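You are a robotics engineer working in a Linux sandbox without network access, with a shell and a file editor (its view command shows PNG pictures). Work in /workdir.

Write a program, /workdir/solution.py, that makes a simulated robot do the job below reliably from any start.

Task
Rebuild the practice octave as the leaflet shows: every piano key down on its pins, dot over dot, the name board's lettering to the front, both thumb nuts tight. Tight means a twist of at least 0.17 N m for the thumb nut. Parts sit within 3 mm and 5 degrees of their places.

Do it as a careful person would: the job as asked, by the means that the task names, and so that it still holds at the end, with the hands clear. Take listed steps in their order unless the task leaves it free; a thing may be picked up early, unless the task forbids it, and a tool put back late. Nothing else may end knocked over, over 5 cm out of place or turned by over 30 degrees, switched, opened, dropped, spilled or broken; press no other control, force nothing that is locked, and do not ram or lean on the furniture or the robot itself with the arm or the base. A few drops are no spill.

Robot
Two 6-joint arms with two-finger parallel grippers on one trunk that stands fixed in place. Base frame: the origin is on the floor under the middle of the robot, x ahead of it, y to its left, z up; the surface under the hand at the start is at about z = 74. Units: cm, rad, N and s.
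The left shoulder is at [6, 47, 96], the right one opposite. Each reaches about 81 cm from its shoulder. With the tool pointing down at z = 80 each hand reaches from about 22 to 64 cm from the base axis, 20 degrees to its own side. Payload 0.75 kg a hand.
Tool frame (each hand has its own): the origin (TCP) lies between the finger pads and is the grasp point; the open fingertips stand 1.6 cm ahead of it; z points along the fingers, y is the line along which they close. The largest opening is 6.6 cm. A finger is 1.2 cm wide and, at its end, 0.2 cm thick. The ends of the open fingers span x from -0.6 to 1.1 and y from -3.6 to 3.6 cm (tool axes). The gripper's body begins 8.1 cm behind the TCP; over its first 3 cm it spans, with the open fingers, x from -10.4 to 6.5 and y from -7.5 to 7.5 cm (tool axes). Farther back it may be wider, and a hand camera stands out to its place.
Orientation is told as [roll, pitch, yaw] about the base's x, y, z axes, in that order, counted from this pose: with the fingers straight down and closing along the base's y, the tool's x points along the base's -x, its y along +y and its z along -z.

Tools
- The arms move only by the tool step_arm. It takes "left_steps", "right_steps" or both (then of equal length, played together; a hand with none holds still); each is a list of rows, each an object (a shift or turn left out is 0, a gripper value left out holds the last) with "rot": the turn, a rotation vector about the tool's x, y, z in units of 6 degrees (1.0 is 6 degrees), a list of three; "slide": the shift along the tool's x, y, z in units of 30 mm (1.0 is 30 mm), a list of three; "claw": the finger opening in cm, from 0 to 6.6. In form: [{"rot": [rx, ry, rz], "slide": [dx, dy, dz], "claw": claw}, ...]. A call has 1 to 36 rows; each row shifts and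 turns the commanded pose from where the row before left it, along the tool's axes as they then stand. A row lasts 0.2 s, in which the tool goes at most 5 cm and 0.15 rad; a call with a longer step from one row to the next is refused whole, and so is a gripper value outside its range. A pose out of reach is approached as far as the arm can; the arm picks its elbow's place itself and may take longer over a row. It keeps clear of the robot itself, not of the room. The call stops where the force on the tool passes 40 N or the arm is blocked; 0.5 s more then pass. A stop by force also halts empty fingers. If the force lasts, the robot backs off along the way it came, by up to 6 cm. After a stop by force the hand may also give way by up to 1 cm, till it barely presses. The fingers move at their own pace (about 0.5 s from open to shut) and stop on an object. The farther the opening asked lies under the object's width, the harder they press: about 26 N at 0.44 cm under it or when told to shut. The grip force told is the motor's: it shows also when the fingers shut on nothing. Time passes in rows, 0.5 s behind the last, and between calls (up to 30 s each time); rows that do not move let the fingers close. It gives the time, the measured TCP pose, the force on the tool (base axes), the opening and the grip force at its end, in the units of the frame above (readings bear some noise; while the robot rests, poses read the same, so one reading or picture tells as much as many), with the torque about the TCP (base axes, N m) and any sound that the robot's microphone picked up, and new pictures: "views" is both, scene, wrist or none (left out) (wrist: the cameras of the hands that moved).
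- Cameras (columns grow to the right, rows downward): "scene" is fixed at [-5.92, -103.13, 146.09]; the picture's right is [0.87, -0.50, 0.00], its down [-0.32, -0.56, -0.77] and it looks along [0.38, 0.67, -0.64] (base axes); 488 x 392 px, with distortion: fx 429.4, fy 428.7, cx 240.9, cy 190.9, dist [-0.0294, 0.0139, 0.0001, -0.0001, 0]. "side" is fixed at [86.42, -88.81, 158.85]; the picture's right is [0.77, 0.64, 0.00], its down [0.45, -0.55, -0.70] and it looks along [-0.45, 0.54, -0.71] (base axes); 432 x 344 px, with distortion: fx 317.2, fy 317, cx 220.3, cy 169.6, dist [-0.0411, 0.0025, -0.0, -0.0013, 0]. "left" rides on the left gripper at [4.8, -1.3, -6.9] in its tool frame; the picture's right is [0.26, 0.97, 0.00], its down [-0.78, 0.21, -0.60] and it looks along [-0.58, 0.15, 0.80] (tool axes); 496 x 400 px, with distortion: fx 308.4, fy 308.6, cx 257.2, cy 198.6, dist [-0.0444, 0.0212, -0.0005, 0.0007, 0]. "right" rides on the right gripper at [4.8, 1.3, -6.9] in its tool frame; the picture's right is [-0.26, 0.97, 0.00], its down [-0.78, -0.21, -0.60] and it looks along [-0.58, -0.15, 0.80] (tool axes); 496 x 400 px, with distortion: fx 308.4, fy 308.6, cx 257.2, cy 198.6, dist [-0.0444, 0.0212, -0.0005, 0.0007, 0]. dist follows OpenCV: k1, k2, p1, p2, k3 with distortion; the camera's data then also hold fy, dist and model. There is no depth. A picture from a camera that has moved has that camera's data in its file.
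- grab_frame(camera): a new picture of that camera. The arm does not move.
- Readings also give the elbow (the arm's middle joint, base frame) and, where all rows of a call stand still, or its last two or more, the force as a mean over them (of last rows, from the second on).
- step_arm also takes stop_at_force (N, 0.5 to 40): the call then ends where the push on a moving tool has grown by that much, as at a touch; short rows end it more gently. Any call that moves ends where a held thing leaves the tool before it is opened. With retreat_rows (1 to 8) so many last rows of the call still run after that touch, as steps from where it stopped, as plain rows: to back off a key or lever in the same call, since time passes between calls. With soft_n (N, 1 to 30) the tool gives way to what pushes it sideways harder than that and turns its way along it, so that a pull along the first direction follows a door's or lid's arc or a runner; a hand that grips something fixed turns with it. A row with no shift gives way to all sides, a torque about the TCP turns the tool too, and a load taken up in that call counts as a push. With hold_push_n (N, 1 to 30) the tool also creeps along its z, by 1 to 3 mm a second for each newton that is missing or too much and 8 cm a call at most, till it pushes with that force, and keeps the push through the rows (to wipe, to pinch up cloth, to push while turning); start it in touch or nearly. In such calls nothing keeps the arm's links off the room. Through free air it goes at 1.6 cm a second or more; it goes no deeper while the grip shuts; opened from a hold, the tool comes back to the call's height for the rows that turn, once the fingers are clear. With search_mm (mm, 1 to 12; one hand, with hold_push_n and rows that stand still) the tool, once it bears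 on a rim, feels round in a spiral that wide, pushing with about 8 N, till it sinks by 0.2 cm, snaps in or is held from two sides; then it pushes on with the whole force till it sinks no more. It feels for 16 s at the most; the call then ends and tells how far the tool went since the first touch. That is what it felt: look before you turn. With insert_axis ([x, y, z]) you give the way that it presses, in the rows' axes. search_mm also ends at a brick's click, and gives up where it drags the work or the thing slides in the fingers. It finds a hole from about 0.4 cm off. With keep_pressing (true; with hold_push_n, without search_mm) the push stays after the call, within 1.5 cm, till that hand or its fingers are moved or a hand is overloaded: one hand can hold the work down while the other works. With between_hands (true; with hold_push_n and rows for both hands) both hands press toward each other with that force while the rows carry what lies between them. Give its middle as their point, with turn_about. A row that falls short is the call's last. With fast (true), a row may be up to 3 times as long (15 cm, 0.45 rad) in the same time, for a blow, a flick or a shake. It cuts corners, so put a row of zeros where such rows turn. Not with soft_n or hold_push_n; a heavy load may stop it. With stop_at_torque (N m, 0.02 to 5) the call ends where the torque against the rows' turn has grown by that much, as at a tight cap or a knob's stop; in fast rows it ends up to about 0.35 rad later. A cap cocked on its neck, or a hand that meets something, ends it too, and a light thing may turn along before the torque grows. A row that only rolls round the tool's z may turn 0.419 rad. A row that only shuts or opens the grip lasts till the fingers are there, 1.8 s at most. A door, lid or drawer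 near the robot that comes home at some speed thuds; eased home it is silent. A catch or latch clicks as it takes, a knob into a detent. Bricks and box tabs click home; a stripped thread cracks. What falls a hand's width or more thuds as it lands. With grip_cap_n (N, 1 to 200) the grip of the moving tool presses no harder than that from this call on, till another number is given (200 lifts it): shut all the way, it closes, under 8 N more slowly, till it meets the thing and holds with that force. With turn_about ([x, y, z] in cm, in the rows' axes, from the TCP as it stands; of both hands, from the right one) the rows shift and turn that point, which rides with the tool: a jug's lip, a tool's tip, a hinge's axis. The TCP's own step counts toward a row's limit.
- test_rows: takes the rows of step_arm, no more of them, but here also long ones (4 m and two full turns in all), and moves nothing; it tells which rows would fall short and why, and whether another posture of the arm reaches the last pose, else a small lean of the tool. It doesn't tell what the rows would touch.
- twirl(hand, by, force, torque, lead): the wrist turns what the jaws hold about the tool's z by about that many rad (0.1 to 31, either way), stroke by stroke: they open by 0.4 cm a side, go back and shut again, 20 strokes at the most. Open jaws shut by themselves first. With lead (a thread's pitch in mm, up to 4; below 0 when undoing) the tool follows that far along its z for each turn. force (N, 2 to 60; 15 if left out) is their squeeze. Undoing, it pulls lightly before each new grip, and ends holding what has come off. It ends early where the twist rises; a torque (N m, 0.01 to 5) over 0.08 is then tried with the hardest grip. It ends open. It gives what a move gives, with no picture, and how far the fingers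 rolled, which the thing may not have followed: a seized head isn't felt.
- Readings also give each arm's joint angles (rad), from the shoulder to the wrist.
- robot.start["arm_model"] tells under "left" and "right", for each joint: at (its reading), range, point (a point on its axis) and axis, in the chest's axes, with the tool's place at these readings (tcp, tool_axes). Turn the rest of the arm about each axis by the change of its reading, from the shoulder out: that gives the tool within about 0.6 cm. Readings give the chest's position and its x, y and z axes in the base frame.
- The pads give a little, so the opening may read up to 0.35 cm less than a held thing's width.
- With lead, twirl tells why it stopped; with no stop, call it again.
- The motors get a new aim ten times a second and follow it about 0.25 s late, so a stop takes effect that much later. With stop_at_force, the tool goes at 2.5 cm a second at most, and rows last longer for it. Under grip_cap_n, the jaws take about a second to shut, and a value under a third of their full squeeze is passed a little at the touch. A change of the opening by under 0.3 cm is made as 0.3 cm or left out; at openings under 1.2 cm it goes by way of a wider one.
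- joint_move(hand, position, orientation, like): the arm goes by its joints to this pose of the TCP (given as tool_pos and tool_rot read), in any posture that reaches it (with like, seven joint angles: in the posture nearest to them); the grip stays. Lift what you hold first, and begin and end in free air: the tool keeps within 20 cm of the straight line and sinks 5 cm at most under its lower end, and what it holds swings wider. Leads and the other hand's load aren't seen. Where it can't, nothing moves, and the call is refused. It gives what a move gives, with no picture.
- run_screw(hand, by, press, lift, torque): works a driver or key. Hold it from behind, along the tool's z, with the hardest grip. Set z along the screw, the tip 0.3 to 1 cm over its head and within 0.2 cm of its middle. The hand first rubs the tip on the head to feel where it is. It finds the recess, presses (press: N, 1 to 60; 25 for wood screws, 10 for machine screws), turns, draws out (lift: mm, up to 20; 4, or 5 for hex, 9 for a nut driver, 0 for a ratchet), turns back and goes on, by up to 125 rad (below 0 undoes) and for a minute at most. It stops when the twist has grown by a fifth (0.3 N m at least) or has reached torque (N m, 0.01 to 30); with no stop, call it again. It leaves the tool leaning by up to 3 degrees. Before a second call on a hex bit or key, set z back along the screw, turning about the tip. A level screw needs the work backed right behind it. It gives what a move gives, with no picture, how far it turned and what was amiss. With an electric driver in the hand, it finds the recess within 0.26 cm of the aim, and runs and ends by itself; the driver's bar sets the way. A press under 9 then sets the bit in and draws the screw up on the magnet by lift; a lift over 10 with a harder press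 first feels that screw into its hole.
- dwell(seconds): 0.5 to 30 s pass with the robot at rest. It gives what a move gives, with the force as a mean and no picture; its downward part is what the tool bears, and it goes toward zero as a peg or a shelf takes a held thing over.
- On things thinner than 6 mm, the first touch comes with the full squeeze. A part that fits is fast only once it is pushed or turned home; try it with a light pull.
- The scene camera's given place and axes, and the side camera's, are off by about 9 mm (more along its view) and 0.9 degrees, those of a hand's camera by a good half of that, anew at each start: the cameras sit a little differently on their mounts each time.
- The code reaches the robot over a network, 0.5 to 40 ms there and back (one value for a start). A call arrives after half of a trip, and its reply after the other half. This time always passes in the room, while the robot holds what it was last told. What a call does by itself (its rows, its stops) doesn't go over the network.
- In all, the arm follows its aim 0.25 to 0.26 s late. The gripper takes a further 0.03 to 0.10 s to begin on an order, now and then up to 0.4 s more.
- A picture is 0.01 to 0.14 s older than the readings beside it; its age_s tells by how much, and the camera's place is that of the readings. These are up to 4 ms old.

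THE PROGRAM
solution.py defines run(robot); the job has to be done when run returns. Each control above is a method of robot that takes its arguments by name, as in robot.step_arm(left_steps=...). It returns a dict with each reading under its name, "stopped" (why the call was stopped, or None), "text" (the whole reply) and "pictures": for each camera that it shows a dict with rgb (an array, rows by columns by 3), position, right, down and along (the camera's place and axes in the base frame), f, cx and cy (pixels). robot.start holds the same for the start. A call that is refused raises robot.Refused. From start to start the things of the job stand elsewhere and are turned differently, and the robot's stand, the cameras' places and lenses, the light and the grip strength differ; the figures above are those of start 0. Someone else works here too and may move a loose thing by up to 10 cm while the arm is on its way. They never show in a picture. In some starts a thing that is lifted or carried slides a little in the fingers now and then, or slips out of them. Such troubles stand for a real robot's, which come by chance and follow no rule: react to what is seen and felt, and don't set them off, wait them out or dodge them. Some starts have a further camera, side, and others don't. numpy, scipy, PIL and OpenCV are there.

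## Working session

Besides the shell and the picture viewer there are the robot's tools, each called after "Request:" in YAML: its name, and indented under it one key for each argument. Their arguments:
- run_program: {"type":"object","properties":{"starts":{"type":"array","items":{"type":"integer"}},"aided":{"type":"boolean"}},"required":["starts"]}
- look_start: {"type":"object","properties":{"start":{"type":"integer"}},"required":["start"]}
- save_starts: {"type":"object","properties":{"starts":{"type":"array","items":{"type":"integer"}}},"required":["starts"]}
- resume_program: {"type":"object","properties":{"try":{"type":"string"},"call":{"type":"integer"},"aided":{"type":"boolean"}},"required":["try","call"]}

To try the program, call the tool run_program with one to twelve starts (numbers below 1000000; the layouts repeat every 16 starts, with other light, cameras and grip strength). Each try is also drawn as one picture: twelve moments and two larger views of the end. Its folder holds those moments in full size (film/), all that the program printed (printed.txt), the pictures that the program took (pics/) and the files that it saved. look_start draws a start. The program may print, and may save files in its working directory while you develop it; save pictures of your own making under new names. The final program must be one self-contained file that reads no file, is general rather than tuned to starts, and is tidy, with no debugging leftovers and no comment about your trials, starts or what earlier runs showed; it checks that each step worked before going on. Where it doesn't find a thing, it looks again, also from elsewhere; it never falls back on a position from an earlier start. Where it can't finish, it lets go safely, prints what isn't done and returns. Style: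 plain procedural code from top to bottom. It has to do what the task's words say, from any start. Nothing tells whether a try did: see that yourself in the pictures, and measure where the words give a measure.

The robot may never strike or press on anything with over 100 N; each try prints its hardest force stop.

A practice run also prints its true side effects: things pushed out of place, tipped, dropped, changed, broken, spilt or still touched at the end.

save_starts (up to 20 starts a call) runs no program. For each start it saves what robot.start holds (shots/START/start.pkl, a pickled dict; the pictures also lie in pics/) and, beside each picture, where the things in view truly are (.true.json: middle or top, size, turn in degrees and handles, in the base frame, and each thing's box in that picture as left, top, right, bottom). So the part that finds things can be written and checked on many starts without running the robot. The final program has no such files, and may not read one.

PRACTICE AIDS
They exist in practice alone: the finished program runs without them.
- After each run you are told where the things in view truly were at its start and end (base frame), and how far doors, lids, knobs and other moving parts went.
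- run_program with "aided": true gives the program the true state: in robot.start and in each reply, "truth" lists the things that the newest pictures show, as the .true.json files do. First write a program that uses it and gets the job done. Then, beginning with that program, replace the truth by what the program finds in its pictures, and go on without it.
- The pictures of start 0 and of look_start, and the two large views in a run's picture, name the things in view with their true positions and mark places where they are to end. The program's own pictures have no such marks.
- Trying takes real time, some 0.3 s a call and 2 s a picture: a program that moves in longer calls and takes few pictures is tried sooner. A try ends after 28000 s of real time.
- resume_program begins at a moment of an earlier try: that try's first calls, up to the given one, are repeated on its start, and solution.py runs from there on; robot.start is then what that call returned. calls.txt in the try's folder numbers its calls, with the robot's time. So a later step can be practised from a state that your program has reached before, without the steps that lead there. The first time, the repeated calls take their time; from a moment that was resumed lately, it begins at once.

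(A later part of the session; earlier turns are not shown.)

```bash
cd /workdir && cat src/h_room.py src/i_start.py
```

```text
# ---------------------------------------------------------------- room for the hands

LEAFLET_LEAN = 0.25


def lattice(first, second, counts):
    """Points that fill the solid between two rectangles, each given as (xs, ys, z)."""
    u, v, w = (share.ravel() for share in np.meshgrid(*(np.linspace(0, 1, count) for count in counts)))
    ends = [np.c_[xs[0] + u * (xs[1] - xs[0]), ys[0] + v * (ys[1] - ys[0]), np.full(len(u), z)] for xs, ys, z in (first, second)]
    return ends[0] + w[:, None] * (ends[1] - ends[0])


def block(xs, ys, zs, counts):
    return lattice((xs, ys, zs[0]), (xs, ys, zs[1]), counts)


FINGER_POINTS = np.vstack([lattice(((-0.2, 0.8), (0, 0.16), 1.63), ((-1.35, 1.43), (0.32, 1.6), -1.55), (5, 2, 8)),
                           lattice(((-1.5, 1.5), (0.36, 1.8), -2.0), ((-2.5, 2.1), (0.6, 3.0), -4.4), (5, 3, 4)),
                           block((-3.2, 3.25), (0.55, 3.1), (-5.2, -7.5), (5, 2, 2))])
BODY_POINTS = np.vstack([block((-2.5, 2.5), (-7.5, 7.5), (-8, -11), (3, 9, 2)), block((-10.4, -4), (-2.2, 2.2), (-8, -12), (4, 3, 2)),
                         block((3, 6.5), (-2.6, 2.6), (-6, -9), (3, 3, 2)), block((-3, 3), (-3, 3), (-13, -22), (2, 2, 4))])
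HAND_BALLS = np.array([(0, 0, -0.5, 2.5), (0, 3.5, -5, 3.5), (0, -3.5, -5, 3.5), (0, 5, -9.5, 3.2), (0, -5, -9.5, 3.2),
                       (-7.5, 0, -10, 3.6), (4, 0, -7.5, 3.2), (0, 0, -11, 4.5), (0, 0, -16, 4.5)])


def hand_points(opening):
    finger = FINGER_POINTS + Y * opening / 2
    return np.vstack([finger, finger * [1, -1, 1], BODY_POINTS])


def clearance(bench, points, ignored=()):
    """About how far the points are from the nearest thing; below zero inside one."""
    least = 3.0
    for thing in bench.things:
        if thing.pose is not None and thing not in ignored:
            own = apply(inverse(thing.pose), points)
            own = own[((own > thing.form.low - least) & (own < thing.form.high + least)).all(1)]
            if len(own):
                corners = thing.form.corners
                close = ((corners.max(1) > own.min(0) - least) & (corners.min(1) < own.max(0) + least)).all(1)
                planes = thing.form.planes[close]
                least = (planes[..., :3] @ own.T + planes[..., 3:]).max(1).min(initial=least)
    upright = points - LEAFLET_LEAN * (points[:, 2:] - TABLE) * X
    return min(least, bench.backdrop[cells_at(upright)].min() - 0.5)


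def map_table(bench, shots):
    """Notes which map cells are table, and how far each is from the large things behind the parts, such as the leaflet."""
    table = make_maps(shots, [(TABLE, "table")], bench.things)[0] > 0.45
    bench.worktop = cv2.morphologyEx(table.astype(np.uint8), cv2.MORPH_CLOSE, np.ones((15, 15)))
    large = cv2.morphologyEx((~table & (MAP_XS > 57)[:, None]).astype(np.uint8), cv2.MORPH_OPEN, np.ones((35, 35)))
    bench.backdrop = cv2.distanceTransform(1 - large, cv2.DIST_L2, 5) * CELL


def arm_balls(arm, a):
    """Middles and radii of balls that together hold the arm when its tool has the pose a."""
    q = joints_for(arm, a)[0]
    elbow = arm.shoulder + UPPER_ARM * turn(Z * q[0]) @ turn(Y * (q[1] + ELBOW_LEAN)) @ Z
    forearm = np.linspace(elbow, apply(a, -Z * HAND), 7)
    return np.vstack([apply(a, HAND_BALLS[:, :3]), forearm]), np.r_[HAND_BALLS[:, 3], [4.5] * 7]


def arm_gap(bench, arm, a):
    """How near the arm comes to the other one when its tool has the pose a."""
    other = other_arm(bench, arm)
    fixed, radii = arm_balls(other, other.pose)
    return (np.linalg.norm(arm_balls(arm, a)[0][:, None] - fixed, axis=2) - radii - radii[:, None]).min()


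def room_at(bench, arm, poses, opening):
    """The room that the hand and what it holds have in each of these poses."""
    points = hand_points(opening)
    if arm.held:
        points = np.vstack([points, apply(arm.held.grip, part_points(arm.held))])
    return np.array([min(arm_gap(bench, arm, a) - 1.5, clearance(bench, apply(a, points), [arm.held])) for a in poses])


def drawn_in(arm, a, spare=0.4):
    """The pose, moved toward the shoulder as far as the reach requires."""
    wrist = wrists(arm, a[None])[0]
    level = np.sqrt(max((REACH - spare) ** 2 - wrist[2] ** 2, 1))
    return shifted(a, -wrist * [1, 1, 0] * max(1 - level / norm(wrist[:2]), 0))


def ways_to(arm, target):
    """Lists of stations from where the hand is to the target, the low and short ones first."""
    hub = arm.shoulder + [28, -arm.sign * 18, 0]
    for aside in (0 * X, 3 * X, -3 * X, 3 * Y, -3 * Y):
        start = drawn_in(arm, shifted(arm.pose, aside), 0.1)
        for height, by_hub in ((0, False), (84, False), (87, False), (90, False), (94, False), (92, True), (100, True)):
            ends = [drawn_in(arm, shifted(a, Z * max(height - a[2, 3], 0))) for a in (start, target)]
            middle = route(arm, ends)
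            middle = pose((*hub[:2], height), middle[len(middle) // 2][:3, :3])
            stations = ((start, aside.any()), (ends[0], height > start[2, 3]), (middle, by_hub), (ends[1], height > target[2, 3]))
            yield [a for a, needed in stations if needed] + [target]


def travel(bench, arm, target, claw=None):
    """Takes the hand to a pose above the work, on the lowest way that leaves it room, and a load more room."""
    arm.trim = np.eye(4)
    read_arms(bench, bench.reply)
    ends, best = np.array([arm.pose, target]), (-np.inf, -np.inf, None)
    opening = arm.opening if claw is None else max(claw, arm.opening)
    at_ends = room_at(bench, arm, ends, opening)
    for number, stations in enumerate(ways_to(arm, target)):
        if best[1] >= 0 or (number == 7 and best[0] >= 0):
            break
        path = route(arm, [arm.pose, *stations], 0.5)
        if spare_reach(arm, path).min() > -0.6:
            room, away = room_at(bench, arm, path, opening), np.linalg.norm(path[:, None, :2, 3] - ends[:, :2, 3], axis=2)
            wanted = np.minimum((at_ends - 0.1 * np.abs(at_ends) - 0.1 + 0.25 * away).min(1), 2.5 if arm.held else 1.2)
            lack = min((room - np.minimum(wanted, 0.3)).min(), 0)
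            best = max(best, (lack, (room - wanted).min(), stations), key=lambda item: item[:2])
    if best[0] < 0:
        raise Setback("there is no free way for the hand")
    if not move(bench, arm, *best[2], claw=claw):
        raise Setback("the hand met something on its way")


def make_way(bench, arm):
    """Parks the other arm at its own side."""
    other = other_arm(bench, arm)
    rest = hand_pose((30, other.sign * 52, 99), -other.sign * 0.2)
    if norm(other.pose[:3, 3] - rest[:3, 3]) > 12:
        travel(bench, other, rest)


def snap(bench, arm):
    play(bench, arm, [{}], views="wrist")
    return take_shot(bench, arm)


def trim_by(bench, shot):
    """Corrects the arm's pose by what was learnt from its newest shot."""
    shot.arm.trim = camera_pose(shot) @ inverse(camera_pose(shot) @ inverse(twist(shot.slack)))
    read_arms(bench, bench.reply)
    bench.shot = shot


def look(bench, arm, spreads):
    """Takes a picture and fits the camera and the things named in spreads to it."""
    shot = snap(bench, arm)
    matches = refine([shot], bench.things, spreads, MEDIUM)
    trim_by(bench, shot)
    return matches


def viewpoint(bench, arm, point, yaw, distance=22.0, slant=0.35):
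    """A tool pose within reach from which the camera sees the point: as near as may be to this heading and slant."""
    sight = arm.mount[:3, :3] @ np.array([0, -0.17, 1]) / np.hypot(0.17, 1)
    choices = []
    for turned, tilt, farther in itertools.product((0, 0.4, -0.4, 0.8, -0.8, 1.3, -1.3), (0, 0.2, 0.4, 0.6), (0, 5, 10, 16)):
        a = hand_pose((0, 0, 0), yaw + turned, 0.45 - slant - tilt)
        a[:3, 3] = point - a[:3, :3] @ (arm.mount[:3, 3] + sight * (distance + farther))
        choices.append((abs(turned) + 2 * tilt + farther / 12, a))
    for cost, a in sorted(choices, key=lambda choice: choice[0]):
        if spare_reach(arm, a)[0] > 0.5 and a[2, 3] > 82 and room_at(bench, arm, [a], 6.6)[0] > 2:
            return a
    return None


def view(bench, arm, point, yaw, **wishes):
    """A list with one shot of the point, or with none where it cannot be seen."""
    a = viewpoint(bench, arm, point, yaw, **wishes)
    if a is None:
        return []
    make_way(bench, arm)
    travel(bench, arm, a, claw=None if arm.held else 6.6)
    return [snap(bench, arm)]


def heading(arm, point):
    return np.arctan2(point[1] - arm.shoulder[1], point[0] - arm.shoulder[0])


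def nearest_arm(bench, point):
    return min(bench.arms, key=lambda arm: norm(point - arm.shoulder))


# ---------------------------------------------------------------- getting to know the bench

FIRST_VIEWS = {  # x, y, z, yaw and pitch of the tool
    "right": ((28, -60, 100, 0.26, 0.25), (48, -60, 99, 0.26, 0.15), (50, -42, 99, 0.26, 0.1), (28, -42, 100, 0.26, 0.25),
              (26, -26, 100, 0.26, 0.25), (46, -24, 98, 0.26, 0.05), (27, -9, 100, 0.26, 0.25)),
    "left": ((28, 37, 100, -0.26, 0.25), (49, 34, 99, -0.26, 0.15), (46, 14, 98, -0.26, 0.05), (28, 21, 100, -0.26, 0.25),
             (27, 5, 100, -0.26, 0.25)),
}


def set_up(robot):
    bench = Record(robot=robot, arms=[make_arm(robot.start, side) for side in ("right", "left")], parts=make_parts(),
                   frame=make_part("frame", "fixed", frame_solids()), platform=make_platform(),
                   backdrop=np.full((len(MAP_XS), len(MAP_YS)), 99.0), doubt=None, least_match=0.15, upset=False)
    bench.things = [bench.frame, bench.platform, *bench.parts]
    read_arms(bench, robot.start)
    return bench


def sweep(bench, arm):
    """Shots of the arm's half of the table, each time from a little elsewhere."""
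    make_way(bench, arm)
    shots, aside = [], (0, 5, -5)[arm.sweeps % 3]
    arm.sweeps += 1
    for x, y, z, yaw, pitch in FIRST_VIEWS[arm.side]:
        travel(bench, arm, drawn_in(arm, hand_pose((x, y + aside, z), yaw - aside / 20, pitch)), claw=6.6)
        shots.append(snap(bench, arm))
    return shots


def calibrate(bench):
    """Looks over the table with both hands, finds the frame and learns the errors of the joints and cameras."""
    shots, seen = [], []
    for arm in bench.arms:
        own = sweep(bench, arm)
        arm.mount = twist(np.median([mount_in(shot) for shot in own], axis=0))
        arm.table_hue = commonest_hue(own)
        if bench.frame.pose is None:
            find_frame(bench, arm, own[-3:])
        middle, close = apply(bench.frame.pose, (12, 0, BOARD)), []
        for turned, slant in ((0, 0.5), (-1.0, 0.3), (1.2, 0.2)):
            close += view(bench, arm, middle, heading(arm, middle) + turned, distance=24 + 3 * arm.sweeps, slant=slant)
        seen.append(find_frame(bench, arm, close + own[-1:]))
        shots += own + close
    join_arms(bench, seen)
    refine(shots, [bench.frame, bench.platform], {bench.frame: lying(bench.frame.pose, 10, 0.3)}, MEDIUM, bench.arms)
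    return shots


def loose_parts(bench):
    return [part for part in bench.parts if part.pose is not None and part.base is None and part.holder is None]


def freedom(part, shift, angle):
    """The spread of a loose part's pose: one that rests on a level top can only slide and turn."""
    return np.repeat([shift, angle], 3) * [1, 0.3, 0.3, 1, 0.5, 0.5] if part.askew else lying(part.pose, shift, angle)


def survey(bench):
    """Finds the frame and the parts."""
    shots = calibrate(bench)
    locate(bench, shots)
    spreads = {thing: lying(thing.pose, 1, 0.1) for thing in [bench.frame, *loose_parts(bench)]}
    refine(shots, bench.things, spreads, FINE, bench.arms)
    map_table(bench, shots)
    bench.home = bench.frame.pose
    return True


def complete_survey(bench):
    """Seeks what the first look round missed; of parts that are alike, the leftmost is then meant for the leftmost place."""
    seek_all(bench)
    for kind in ("black", "cheek", "nut"):
        alike = [part for part in loose_parts(bench) if part.kind == kind]
        for part, a in zip(alike, sorted((part.pose for part in alike), key=lambda a: -a[1, 3])):
            part.pose = a
    return True


def place_frame(bench, a):
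    bench.frame.pose = a
    for part in bench.parts:
        if part.base:
            part.pose = a @ part.place


def check_frame(bench, match):
    if match.count > 200 and match.overall < bench.least_match:
        bench.doubt = match.overall
        raise Setback("the frame does not look as it should")


def seek_frame(bench):
    """Finds the frame anew, with what is on it, near where it was."""
    frame, before = bench.frame, bench.frame.pose
    middle = apply(before, (12, 0, BOARD))
    solids = frame.solids + [Record(points=apply(part.place, item.points), paint=item.paint, traced=False)
                             for part in bench.parts if part.base for item in part.solids]
    pattern, area = stencil(shape(solids), pose(Z * TABLE)), patch_round(before, 15)
    arms = sorted((arm for arm in bench.arms if not arm.held), key=lambda arm: norm(middle - arm.shoulder))
    for arm, distance in itertools.product(arms, (28, 38)):
        shots = [shot for turned in (0, -0.8, 0.8) for shot in view(bench, arm, middle, heading(arm, middle) + turned, distance=distance)]
        tried = []
        for score, a in [(0, before), *search(shots, [pattern], area, yaw_of(before) + np.arange(-0.6, 0.61, 0.04), 1)[0]]:
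            place_frame(bench, a)
            match = refine([Record(**vars(shot)) for shot in shots], bench.things, {frame: lying(a, 1, 0.05)}, WIDE)[frame]
            tried.append((min(match.overall, 1.3 * match.share), frame.pose))
        score, a = max(tried, key=lambda item: item[0])
        note("frame sought", [s for s, a in tried], gap(before, a))
        place_frame(bench, a if score > 0.25 else before)
        if score > 0.25:
            unmoved = bench.doubt and norm(gap(before, a) * [1, 1, 1, 20, 20, 20]) < 0.4
            bench.least_match, bench.doubt = 0.7 * bench.doubt if unmoved else 0.15, None
            return take_stock(bench, shots)
    raise Setback("the frame is not in sight")


def views_round(bench, a, length):
    """Shots of the place where a thing of this half length was in the pose a, and of what lies round it."""
    shots, middle = [], np.r_[a[:2, 3], 2 + (SHELF if over_shelf(a) else TABLE)]
    arm = nearest_arm(bench, middle)
    for ahead, aside in ((0, 0), (-1, 0), (0, 1), (1, 0), (0, -1)):
        shift = turn(Z * yaw_of(a)) @ (ahead * max(length, 7), aside * 8, 0)
        yaw = np.arctan2(shift[1], shift[0]) if ahead else heading(arm, middle)
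        shots += view(bench, arm, middle + shift, yaw, distance=25, slant=0.45)
    return shots


def absent(match):
    return match.count > 70 and match.overall < 0.14


def take_stock(bench, shots):
    """Fits the shots to what is known, and forgets the loose parts that are no longer where they were."""
    spreads = {part: freedom(part, 0.3, 0.02) for part in loose_parts(bench)}
    matches = refine(shots, bench.things, {bench.frame: lying(bench.frame.pose, 0.1, 0.005), **spreads}, MEDIUM)
    for part in spreads:
        if absent(matches[part]):
            note("absent", part.name, matches[part].overall, matches[part].share, matches[part].count)
            lose(part)


def seek(bench, part):
    """Looks for a part round where it was last seen, then over the whole table, and then round what looked like it there."""
    before = part.last_seen
    for close in (True, False, True):
        if close and part.last_seen is None:
            continue
        area = patch_round(part.last_seen, 18) if close else patch(*WORKTOP)
        shots = views_round(bench, part.last_seen, part.form.high[0]) if close else sum((sweep(bench, arm) for arm in bench.arms), [])
        take_stock(bench, shots)
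        score, a = best_pose(bench, shots, part, area)
        note("sought", part.name, close, score, a is not None and untwist(a))
        if close and score > LIKELY:
            adopt(bench, shots, part, a)
        if part.pose is not None:
            break
        part.last_seen = a if score > 0.6 * LIKELY else part.last_seen
    part.sought = True
    part.unmoved = before is not None and part.pose is not None and np.abs(apply(part.pose - before, part_points(part))).max() < 0.5


def seek_all(bench):
    """Seeks the parts that have gone missing, since the hands could run into them."""
    for part in bench.parts:
        if part.pose is None and not part.sought:
            seek(bench, part)
```

```bash
cd /workdir && cat src/j_hold.py
```

```text
# ---------------------------------------------------------------- taking, carrying and setting down

TIP = 1.63  # of the fingers, ahead of the TCP
IN_HAND = np.array([0.25, 0.04, 0.15, 0.006, 0.025, 0.006])
BAR_IN_HAND = np.array([0.02, 0.04, 0.15, 0.006, 0.006, 0.006])  # the hand's camera sees neither end
IN_THE_AIR = np.array([0.4, 0.5, 0.5, 0.03, 0.02, 0.02])
NUT_IN_HAND = np.array([0.2, 0.04, 0.15, 0.003, 0.003, 0.001])


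def make_hold(part, side, along, yaw, pitch, roll):
    """tool is the tool's pose in the part's frame; at yaw 0 the hand's camera is on the side of the part's front.

    The hand comes from the part's top, turned by so many quarters about its length as side tells.
    Once the part is lifted, the pads turn it square: laid is the hold after that.
    """
    centre, breadth, top = section(part, along)
    width, height = (top, breadth) if side % 2 else (breadth, top)
    lowest = 0.3 + (width / 2 + 0.45) * abs(np.sin(roll))
    level = max(height - part.depth - 1.5 * abs(roll), lowest) + 0.4 * abs(np.sin(pitch))
    middle = pose(centre, turn(X * side * np.pi / 2) @ turn(Z * yaw))
    tool, laid = (middle @ hand_pose((0, 0, level - height / 2), 0, pitch, angle) @ pose((-0.3 * (part.kind != "nut"), 0, -TIP))
                  for angle in (roll, 0))
    suits = along in part.grips and not (side or roll or (part.kind in KEYS and yaw))
    suits = suits and abs(pitch) <= (0 if part.kind == "nut" else 0.45)
    return Record(tool=tool, side=side, middle=middle, width=width, depth=height - level, pitch=pitch, roll=roll, suits=suits,
                  laid=Record(tool=laid, width=width), cost=0.15 * abs(along - part.grips[0]) + 2 * abs(pitch) + 8 * abs(roll))


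@functools.lru_cache
def holds(part, side=0):
    """The ways to hold a part, the best first; some suit its fitting too."""
    yaws = np.arange(12) * np.pi / 6 if part.kind == "nut" and not side else (0, np.pi)
    pitches = (0, -0.1, 0.15, -0.2, 0.3, -0.3, -0.45, 0.45, -0.6, -0.75, -0.9)
    rolls = (0,) if part.kind == "nut" else (0, 0.15, -0.15, 0.3, -0.3, 0.45, -0.45, 0.6, -0.6, 0.7, -0.7)
    found = (make_hold(part, side, *way) for way in itertools.product(part.grips + part.spare_grips, yaws, pitches, rolls))
    return sorted((hold for hold in found if hold.depth > 0.35 + hold.width / 2 * abs(np.sin(hold.roll))), key=lambda hold: hold.cost)


def has_room(bench, arm, part, a, hold, play_room, rise, spare=0.15):
    """Whether the hand can come down on the part in the pose a and go up again; fitted keys give way to a finger."""
    tool = a @ hold.tool
    if spare_reach(arm, [tool, shifted(tool, Z * rise)]).min() < spare:
        return False
    points = apply(tool, hand_points(hold.width + play_room))
    body = points[-len(BODY_POINTS):]
    if body[:, 2].min() < TABLE + 1.2 or points[:, 2].min() < TABLE + 0.1:
        return False
    soft = [key for key in bench.parts if key.kind in KEYS and key.base and part.kind == "strip"]
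    return (clearance(bench, points, [part, *soft]) > 0.1 and clearance(bench, body, [part]) > 0.9
            and clearance(bench, points - tool[:3, 2] * 2.5, [part]) > 0.1)


def strain(arm, tool):
    """The cost of a pose for which the arm is nearly stretched out, since it is unsteady there."""
    return 0.6 * max(1.5 - spare_reach(arm, tool)[0], 0)


def fitting_ways(bench, part, spare=0.15):
    """The arms and holds with which the part can be put in its place; place is on the frame."""
    places = [part.place @ flat_pose(0, 0, 0, yaw) for yaw in (0, np.pi)[:1 + (part.kind in ("strip", "rail"))]]
    lowest = Z * (part.drop + 0.35 * (part.kind == "strip"))
    for hold, arm, place in itertools.product([hold for hold in holds(part) if hold.suits], bench.arms, places):
        a = shifted(bench.frame.pose @ place, lowest)
        if has_room(bench, arm, part, a, hold, 0.4, part.entry, spare):
            cost = hold.cost + abs(hold.pitch) + 2 * strain(arm, a @ hold.tool)
            yield Record(arm=arm, hold=hold, cost=cost, place=place, relay=None)


def free_spots(bench, part, passing, breadth):
    """Poses where the part could be set down, and what each costs: on the table or, in passing, on the shelf."""
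    free_cells = bench.worktop.copy()
    for thing in bench.things:
        a = thing.last_seen if thing.pose is None else thing.pose
        if a is not None and thing is not part:
            rows, columns = cells_at(footprint(thing.form, a, 4.0 * (thing.pose is None))[:, 0])
            cv2.fillConvexPoly(free_cells, np.c_[columns, rows].astype(np.int32), 0)
    room = cv2.distanceTransform(free_cells, cv2.DIST_L2, 5) * CELL
    yaws = np.arange(12) * np.pi / 6
    spots = np.array([flat_pose(x, y, TABLE, yaw) for x in range(24, 57, 3) for y in range(-75, 58, 3) for yaw in yaws])
    spine = spots[:, None, :2, 3] + spots[:, None, :2, 0] * np.linspace(part.form.low[0], part.form.high[0], 11)[:, None]
    free = room[cells_at(spine)].min(1).clip(0, 8) - breadth / 2
    shelf = [flat_pose(SHELF_EDGE - 5 - abs(np.cos(yaw)) * part.form.high[0], 0, SHELF, yaw) for yaw in yaws[[2, 3, 4, 8, 9, 10]]]
    shelf = [a for a in shelf if clearance(bench, apply(a, part_points(part)), [part, bench.platform]) > 2 and passing]
    shelf_cost = 0.3 if part.kind in KEYS else 4.0
    return np.reshape([*spots[free > 1.3], *shelf], (-1, 4, 4)), np.r_[0.1 + 1.8 / free[free > 1.3] ** 2, [shelf_cost] * len(shelf)]


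def relay_plan(bench, part, picks, passing):
    """The cheapest way to set the part down so that it can be taken anew for its fitting."""
    fits = sorted(fitting_ways(bench, part), key=lambda way: way.cost)[:10]
    spots, costs = free_spots(bench, part, passing, part.width)
    if not len(spots):
        return None
    distances = [np.linalg.norm(spots[:, :2, 3] - a[:2, 3], axis=1) for a in (part.pose, bench.frame.pose @ part.place)]
    costs = costs + 0.005 * sum(distances) + 0.05 * (1 - spots[:, :2, 0] @ part.pose[:2, 0])
    reached = {way: spare_reach(way.arm, shifted(spots @ way.hold.laid.tool, Z * 3)) > 1.5 for way in picks + fits}
    options = [(pick.cost + fit.cost + costs[n], n, pick, fit) for pick in picks for fit in fits
               for n in np.flatnonzero(reached[pick] & reached[fit])]
    tested = {}
    for cost, n, pick, fit in sorted(options, key=lambda option: option[0]):
        for way in (pick, fit):
            if (way, n) not in tested:
                tested[way, n] = has_room(bench, way.arm, part, spots[n], way.hold.laid, 1.2, 3)
        if tested[pick, n] and tested[fit, n]:
            return Record(arm=pick.arm, hold=pick.hold, cost=cost + 1.0, place=None, relay=spots[n])
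    return None


def picking_ways(bench, part, side, play_room):
    """Some arms and holds with which the part can be taken by that side."""
    picks = []
    for arm, hold in itertools.product(bench.arms, holds(part, side)):
        if (sum(pick.arm is arm and pick.hold.pitch == hold.pitch for pick in picks) < 2
                and has_room(bench, arm, part, part.pose, hold, play_room, 1)):
            picks.append(Record(arm=arm, hold=hold, cost=hold.cost + strain(arm, part.pose @ hold.tool), relay=None))
    return picks


def make_plan(bench, part, relay_only=False):
    """The cheapest arm and hold to take the part with, and where to bring it: to its place or first to a relay."""
    fits = sorted(fitting_ways(bench, part), key=lambda way: way.cost)
    if not fits:
        raise Setback(f"the hands cannot get at the place of the {part.name}")
    for side, play_room in itertools.product(sides_up(part), (0.9, 0.45)):
        plans = [Record(**{**vars(fit), "cost": fit.cost + strain(fit.arm, part.pose @ fit.hold.tool)}) for fit in fits[:40]
                 if not (side or relay_only) and has_room(bench, fit.arm, part, part.pose, fit.hold, play_room, 1)]
        if not any(plan.cost < 1.3 for plan in plans):
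            picks = picking_ways(bench, part, side, play_room)
            plans += picks if side else filter(None, [relay_plan(bench, part, picks, not relay_only)])
        if plans:
            return min(plans, key=lambda plan: plan.cost)
    return None


def sight(bench, arm, part):
    """Makes sure that a loose part and those round it lie where they are thought to."""
    spreads = {thing: freedom(thing, 0.15, 0.01) for thing in near(bench, part, 12) if thing in loose_parts(bench)}
    spreads[part] = freedom(part, 0.4, 0.03)
    before = {thing: thing.pose for thing in spreads}
    matches = look(bench, arm, spreads)
    note("sight", part.name, arm.side, matches[part].overall, matches[part].share, matches[part].count, gap(before[part], part.pose), bench.shot.slack)
    for thing in reversed(spreads):
        if absent(matches[thing]) or (thing is part and not matches[part].good):
            thing.pose = before[thing]
            if not thing.unmoved:
                lose(thing)
                raise Setback(f"the {thing.name} is not where it was")


def sight_offered(bench, arm, part, shots):
    """Measures where the other hand truly holds the part out, from a new shot and the earlier ones."""
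    giver, probe = part.holder, Record(**{**vars(part), "holder": None})
    others = [thing for thing in bench.things if thing is not part]
    shots.append(snap(bench, arm))
    match = refine(shots, [probe, *others], {probe: IN_THE_AIR}, WIDE[1:], slack=None)[probe]
    note("offered", match.overall, match.share, match.count, gap(part.pose, probe.pose))
    if match.overall < 0.18:
        raise Setback(f"the {part.name} is not where the other hand should hold it")
    giver.trim = probe.pose @ inverse(part.pose) @ giver.trim
    read_arms(bench, bench.reply)


def close_on(bench, arm, part, hold, opening):
    """Goes down on the part from just above it and shuts the fingers."""
    tool = part.pose @ hold.tool
    arrive(bench, arm, tool, 0.16, pace=0.3)
    set_fingers(bench, arm, 0)
    note("gripped", arm.opening, gap(tool, arm.pose))
    if not hold.width - 0.45 < arm.opening < hold.width + 0.3 + abs(hold.roll):
        set_fingers(bench, arm, opening)
        if not part.holder:
            lose(part)
        raise Setback(f"the grip missed the {part.name}")


def grasp(bench, arm, part, hold, opening):
    """Goes down on the part from just above it and takes it into the hand."""
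    close_on(bench, arm, part, hold, opening)
    grip = inverse(arm.pose) @ part.pose
    arm.held, arm.hold, part.holder, part.grip = part, hold, arm, squared(grip, hold)
    part.base, part.done, part.askew, part.unmoved, part.match = None, False, False, False, 0.0
    return grip


def take(bench, arm, part, hold):
    """Looks at the part from close by, grips it and lifts it a little."""
    make_way(bench, arm)
    travel(bench, arm, drawn_in(arm, part.pose @ hold.tool @ pose(-Z * 7)), claw=6.6)
    sight(bench, arm, part)
    extras = [extra for extra in (2.4 * bool(hold.roll), 1.6, 1.2) if has_room(bench, arm, part, part.pose, hold, extra + 0.4, 0)]
    opening = hold.width + max([0.8, *extras])
    arrive(bench, arm, drawn_in(arm, part.pose @ hold.tool @ pose(-Z * (hold.depth + 0.9 + 2 * abs(hold.roll))), 0.1), 0.2, claw=opening)
    sight(bench, arm, part)
    grip = grasp(bench, arm, part, hold, opening)
    lift(bench, arm)
    guesses = [squared(grip, hold, share) for share in (0.5, 0.0) if not flat_in_hand(arm)]
    inspect(bench, arm, guesses + [slid(part.grip, 0, pitch) for pitch in (0.13, -0.13, 0.26, -0.26)])


def take_over(bench, arm, part, hold):
    """Takes the part that the other hand holds out, after looking at it from aside and from close by."""
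    giver, shots = part.holder, []
    aside = 4 * np.sign(giver.pose[:3, 2] @ (part.pose @ hold.tool)[:3, 1])
    travel(bench, arm, part.pose @ hold.tool @ pose((0, aside, -7)), claw=6.6)
    sight_offered(bench, arm, part, shots)
    for back, opening in ((6, 6.6), (hold.depth + 1.2, hold.width + 2)):
        arrive(bench, arm, part.pose @ hold.tool @ pose(-Z * back), 0.2, claw=opening)
        sight_offered(bench, arm, part, shots)
    grasp(bench, arm, part, hold, opening)
    giver.held = None
    set_fingers(bench, giver, giver.opening + 1.6)
    back_off(bench, giver)
    inspect(bench, arm)


def back_off(bench, arm):
    move(bench, arm, drawn_in(arm, arm.pose @ pose(-Z * 5)), pace=0.6)


def flat_in_hand(arm):
    """Whether the opening tells that the pads lie flat on the part."""
    return arm.opening < arm.hold.width + 0.05


def lift(bench, arm):
    """Raises what the hand has gripped; what lies under the shelf's edge is first drawn out along its length."""
    part, steps = arm.held, [Z * 1.5, Z * 5]
    under = SHELF_EDGE + 1.2 - footprint(part.form, part.pose)[:, 0, 0].min()
    if under > 0 and part.pose[2, 3] < SHELF - 1:
        along = part.pose[:3, 0] * [1, 1, 0]
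        out = under * (along / along[0] if abs(along[0]) > 0.6 else X)
        rise = Z * np.clip(SHELF_UNDERSIDE - 0.8 - top_of(part), 0.1, 0.7)
        steps = [rise, rise + out, Z * 5 + out]
    move(bench, arm, *(drawn_in(arm, shifted(arm.pose, step), 0.1 + step[2] / 16) for step in steps), pace=0.5)


def slid(grip, along, pitch):
    """The pose of a part in the hand after it has slid and turned between the pads."""
    return pose((along, 0, 1), turn(Y * pitch)) @ pose(-Z) @ grip


def squared(grip, hold, share=1.0):
    """The pose of a part in the hand once the pads have turned its sides flat against them, or by a share of that."""
    across = (grip @ hold.middle)[:3, 1]
    axis = np.cross(across, Y * np.sign(across[1]))
    grip = pose(Z * TIP, turn(share * axis * np.arcsin(norm(axis)) / max(norm(axis), 1e-9))) @ pose(-Z * TIP) @ grip
    return shifted(grip, -Y * share * (grip @ hold.middle)[1, 3])


def best_grip(bench, shot, part, spread, groups, enough):
    """Fits a held part to a shot from one grip after another, group by group, till it matches well enough."""
    tried = []
    for group in groups:
        for part.grip in group:
            part.pose = part.holder.pose @ part.grip
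            matches = refine([shot], bench.things, {part: spread}, MEDIUM)
            match = matches[part]
            score = match.overall * (1 if match.good else 0.6) if shot.arm is part.holder else (match.overall + match.share) / 2
            tried.append((score * (0.8 if tried else 1), part.grip, shot.slack, matches))
        if max(item[0] for item in tried) > enough:
            break
    score, part.grip, shot.slack, matches = max(tried, key=lambda item: item[0])
    trim_by(bench, shot)
    if part.grip is not tried[0][1] or len(tried) > 9: note("GUESSES", len(tried), tried[0][0], score)
    note("inspect" if shot.arm is part.holder else "helper", matches[part].overall, matches[part].share, matches[part].count, matches[bench.frame].overall, matches[bench.frame].count, untwist(inverse(groups[0][0]) @ part.grip), bench.shot.slack)
    return score, matches


def inspect(bench, arm, guesses=()):
    """Measures how the part lies in the hand, starting from how it lay, from these guesses and, if need be, from others."""
    part, shot = arm.held, snap(bench, arm)
    before = squared(part.grip, arm.hold, 0.5 * flat_in_hand(arm))
    spread = NUT_IN_HAND if part.kind == "nut" else BAR_IN_HAND if part.kind in BARS else IN_HAND
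    slides = (0,) if part.kind in BARS else (0, 0.8, -0.8, 1.6, -1.6)
    others = [slid(before, along, pitch) for along in slides for pitch in (0, 0.15, -0.15, 0.3, -0.3)][1:]
    part.match, matches = best_grip(bench, shot, part, spread, ([before, *guesses], others), max(0.22, 0.68 * part.match))
    return matches


def let_go(bench, arm, extra):
    part = arm.held
    arm.held = part.holder = None
    set_fingers(bench, arm, arm.opening + extra)


def set_down(bench, arm, plan=None):
    """Sets what the hand holds down where it can be taken well, or else on the nearest spot that is free.

    A nut that stood on its rim is let go tilted, so that it falls flat.
    """
    part = arm.held
    side = np.sin(arm.hold.side * np.pi / 2) / 2 if part.kind == "nut" else arm.hold.side
    rest = resting(part, side)
    lowest = apply(rest @ inverse(part.grip), hand_points(arm.opening + 1.2))[:, 2].min()
    hold = Record(tool=inverse(rest) @ shifted(rest @ inverse(part.grip), Z * np.clip(0.15 - lowest, 0, 1)), width=arm.opening)
    if not (plan or side):
        plan = relay_plan(bench, part, [Record(arm=arm, hold=Record(laid=hold), cost=0)], True)
    spots, costs = free_spots(bench, part, not side, arm.opening)
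    costs += 0.01 * np.linalg.norm(spots[:, :2, 3] - part.pose[:2, 3], axis=1) + 0.1 * (1 - spots[:, :2, 0] @ part.pose[:2, 0])
    spots = [*([plan.relay] if plan else []), *spots[np.argsort(costs)] @ rest]
    spot = next((spot for spot in spots if has_room(bench, arm, part, spot, hold, 1.2, 3, 1.0)), None)
    if spot is None:
        raise Setback(f"there is no room for the {part.name}")
    make_way(bench, arm)
    travel(bench, arm, shifted(spot, Z * 3) @ inverse(part.grip))
    inspect(bench, arm)
    for height in (1.5, 0.7, 0.0):
        if bearing(bench, arm) < TOUCH:
            move(bench, arm, shifted(spot, Z * height) @ inverse(part.grip), pace=0.2, free=height > 0)
    note("set down", gap(spot, part.pose), bearing(bench, arm))
    let_go(bench, arm, 1.2)
    if side:
        lose(part)
    else:
        part.pose = flat_pose(*part.pose[:2, 3], spot[2, 3], yaw_of(part.pose))
    back_off(bench, arm)


def meeting(giver, taker):
    """A pose in mid-air for the part that one hand holds, and a hold in which the other can take it by the next side."""
    own, options = inverse(giver.held.grip), []
    for side in (1, 3) if giver.hold.side == 2 else (0,):
        for hold in holds(giver.held, side):
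            tips, bodies = (apply(hold.tool, point)[0] - apply(own, point)[0] for point in (Z * TIP, -Z * 9.5))
            if hold.roll or abs(hold.pitch) > 0.35 or abs(tips) < 3.5 or bodies * np.sign(tips) < 6.4:
                continue
            up = -own[:3, 2] - hold.tool[:3, 2]
            level = pose(matrix=turn(X * np.arctan2(up[1], up[2]))) @ pose(-(own[:3, 3] + hold.tool[:3, 3]) / 2)
            poses = np.array([flat_pose(40, 0, 95, yaw) @ level for yaw in np.arange(24) * np.pi / 12])
            tools = ((giver, poses @ own), (taker, poses @ hold.tool), (taker, poses @ hold.tool @ pose(-Z * 7)))
            ease = np.min([np.minimum(spare_reach(arm, a), -20 * arm.sign * a[:, 1, 2]) for arm, a in tools], axis=0)
            options += [(hold.cost - 0.1 * ease[n], poses[n], hold) for n in np.flatnonzero(ease > 4)]
    if not options:
        raise Setback(f"the hands cannot turn the {giver.held.name} over")
    return min(options, key=lambda option: option[0])[1:]


def set_upright(bench, part):
    """Passes a part that lay on its side or its back from hand to hand till it is upright, and sets it down."""
    while part.holder.hold.side and part.kind != "nut":
        giver, taker = part.holder, other_arm(bench, part.holder)
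        a, hold = meeting(giver, taker)
        note("meeting", giver.side, yaw_of(a), hold.side, hold.tool[0, 3], hold.pitch)
        make_way(bench, giver)
        travel(bench, giver, a @ inverse(part.grip))
        inspect(bench, giver)
        take_over(bench, taker, part, hold)
    set_down(bench, part.holder)
    if part.kind in BARS:
        lose(part)


def hook_pose(arm, behind, away):
    """The tool's pose with the fingertips behind a flat part's far face, leaning no more than the reach requires."""
    for lean in np.arange(0.1, 0.9, 0.1):
        tips = np.r_[behind[:2], TABLE + 0.6] + away * (1.0 + 1.8 * lean)
        hook = hand_pose(tips, np.arctan2(away[1], away[0]), -lean) @ pose((-0.3, 0, -TIP))
        if spare_reach(arm, [hook, shifted(hook, Z * 2.5)]).min() > 0.3:
            break
    return hook


def draw_near(bench, part):
    """Hooks the open fingers behind a flat part that lies too far off, and draws it toward the robot."""
    arm, middle = nearest_arm(bench, part.pose[:3, 3]), apply(part.pose, (part.form.low + part.form.high) / 2)
    away = turn(Z * yaw_of(part.pose)) @ Y
    away *= np.sign(away @ (middle - arm.shoulder))
    behind = middle + away * part.width / 2
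    hook = hook_pose(arm, behind, away)
    hand = apply(hook, hand_points(6.6))
    moving = np.vstack([apply(part.pose, part_points(part)), hand])
    pull = next((pull for pull in range(1, 13) if clearance(bench, moving - away * (pull + 1.8), [part]) < 0.6), 13)
    note("draw near", part.name, arm.side, pull, spare_reach(arm, hook), clearance(bench, hand))
    if top_of(part) > TABLE + 1.6 or pull < 2 or spare_reach(arm, hook)[0] < 0 or clearance(bench, hand, [part]) < 0.2:
        raise Setback(f"the hands cannot get at the {part.name}")
    make_way(bench, arm)
    travel(bench, arm, drawn_in(arm, shifted(hook, Z * 5 - away * 3)), claw=6.6)
    sight(bench, arm, part)
    arrive(bench, arm, shifted(hook, Z * 2.5), 0.3)
    arrive(bench, arm, hook, 0.2, pace=0.3)
    end = hook_pose(arm, behind - away * (pull + 0.8), away)
    move(bench, arm, end, pace=0.2, free=False)
    move(bench, arm, drawn_in(arm, shifted(end, away * 0.7), 0.1), drawn_in(arm, shifted(end, Z * 4 + away * 0.7)), pace=0.4)
    part.pose = shifted(part.pose, -away * pull)
    lose(part)


def in_the_way(bench, shift):
    """The loose parts that the frame would come too near if it were shifted."""
    outline = footprint(bench.frame.form, shifted(bench.frame.pose, shift), 1.2)
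    return [part for part in loose_parts(bench) if cv2.intersectConvexConvex(outline, footprint(part.form, part.pose))[0] > 0]


def within_reach(bench, shift, spare):
    """Whether the hands could get at all open places, with so much reach to spare, if the frame were shifted about so."""
    before = bench.frame.pose
    for error in (-0.4, 0.4) if shift.any() else (0,):
        place_frame(bench, shifted(before, shift + X * error))
        reached = all(next(fitting_ways(bench, part, spare), None) for part in reversed(bench.parts) if not part.base)
        place_frame(bench, before)
        if not reached:
            return False
    return True


def frame_shift(bench):
    """The least shift of the frame with which the hands can get at its places well; it stays near where it stood."""
    back = (bench.home - bench.frame.pose)[:3, 3] * [1, 1, 0]
    shifts = [back + (x, y, 0) for x in np.arange(-3.5, 3.6, 0.5) for y in np.arange(-3, 3.1) if np.hypot(x, y) < 3.7]
    shifts = sorted((shift for shift in shifts if norm(shift) > 0.8), key=lambda shift: norm(shift) + len(in_the_way(bench, shift)))
    for spare in (2.2, 1.5, 0.9, 0.5):
        if within_reach(bench, np.zeros(3), max(spare - 0.8, 0.3)):
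            break
        for shift in shifts:
            if within_reach(bench, shift, spare):
                return shift
    return np.zeros(3)


def clear_way(bench, shift):
    """Lays the parts elsewhere that the frame would run into."""
    before = bench.frame.pose
    for part in in_the_way(bench, shift):
        place_frame(bench, shifted(before, shift))
        plan = make_plan(bench, part, True)
        place_frame(bench, before)
        if plan:
            take(bench, plan.arm, part, plan.hold)
            set_down(bench, plan.arm, plan)


def shift_frame(bench, shift):
    """Takes the frame by the rail in its middle and draws it along the table."""
    handle = make_part("frame", "handle", bar_solids(18.6, 0.9, KEY_BED - BOARD, "board"))
    handle.pose = bench.frame.pose @ flat_pose(BALANCE_X, 0, BOARD, np.pi / 2)
    ways = ((arm, hold) for hold in holds(handle) for arm in bench.arms if not hold.roll
            and has_room(bench, arm, handle, handle.pose, hold, 1.5, 3, 1.5)
            and spare_reach(arm, shifted(handle.pose, shift) @ hold.tool)[0] > 1.5)
    arm, hold = next(ways, (None, None))
    note("frame shift", shift, arm and arm.side, arm and hold.pitch)
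    if arm is None:
        raise Setback("the hands cannot get at the frame")
    make_way(bench, arm)
    travel(bench, arm, drawn_in(arm, handle.pose @ hold.tool @ pose(-Z * 4)), claw=2.4)
    check_frame(bench, look(bench, arm, {})[bench.frame])
    arrive(bench, arm, handle.pose @ hold.tool @ pose(-Z * 1.5), 0.2)
    close_on(bench, arm, handle, hold, 2.4)
    gripped = arm.pose
    move(bench, arm, shifted(gripped, shift), pace=0.1, free=False)
    short = (shift - (arm.pose - gripped)[:3, 3]) * [1, 1, 0]
    if 0.2 < norm(short) < 1.5:
        move(bench, arm, shifted(gripped, shift + short), pace=0.1, free=False)
    note("dragged", short, gap(gripped, arm.pose), bench.reply[arm.side + "_contact_force"])
    place_frame(bench, shifted(bench.frame.pose, (arm.pose - gripped)[:3, 3] * [1, 1, 0]))
    move(bench, arm, arm.pose, free=False)
    set_fingers(bench, arm, 2.4)
    back_off(bench, arm)
    seek_frame(bench)
```

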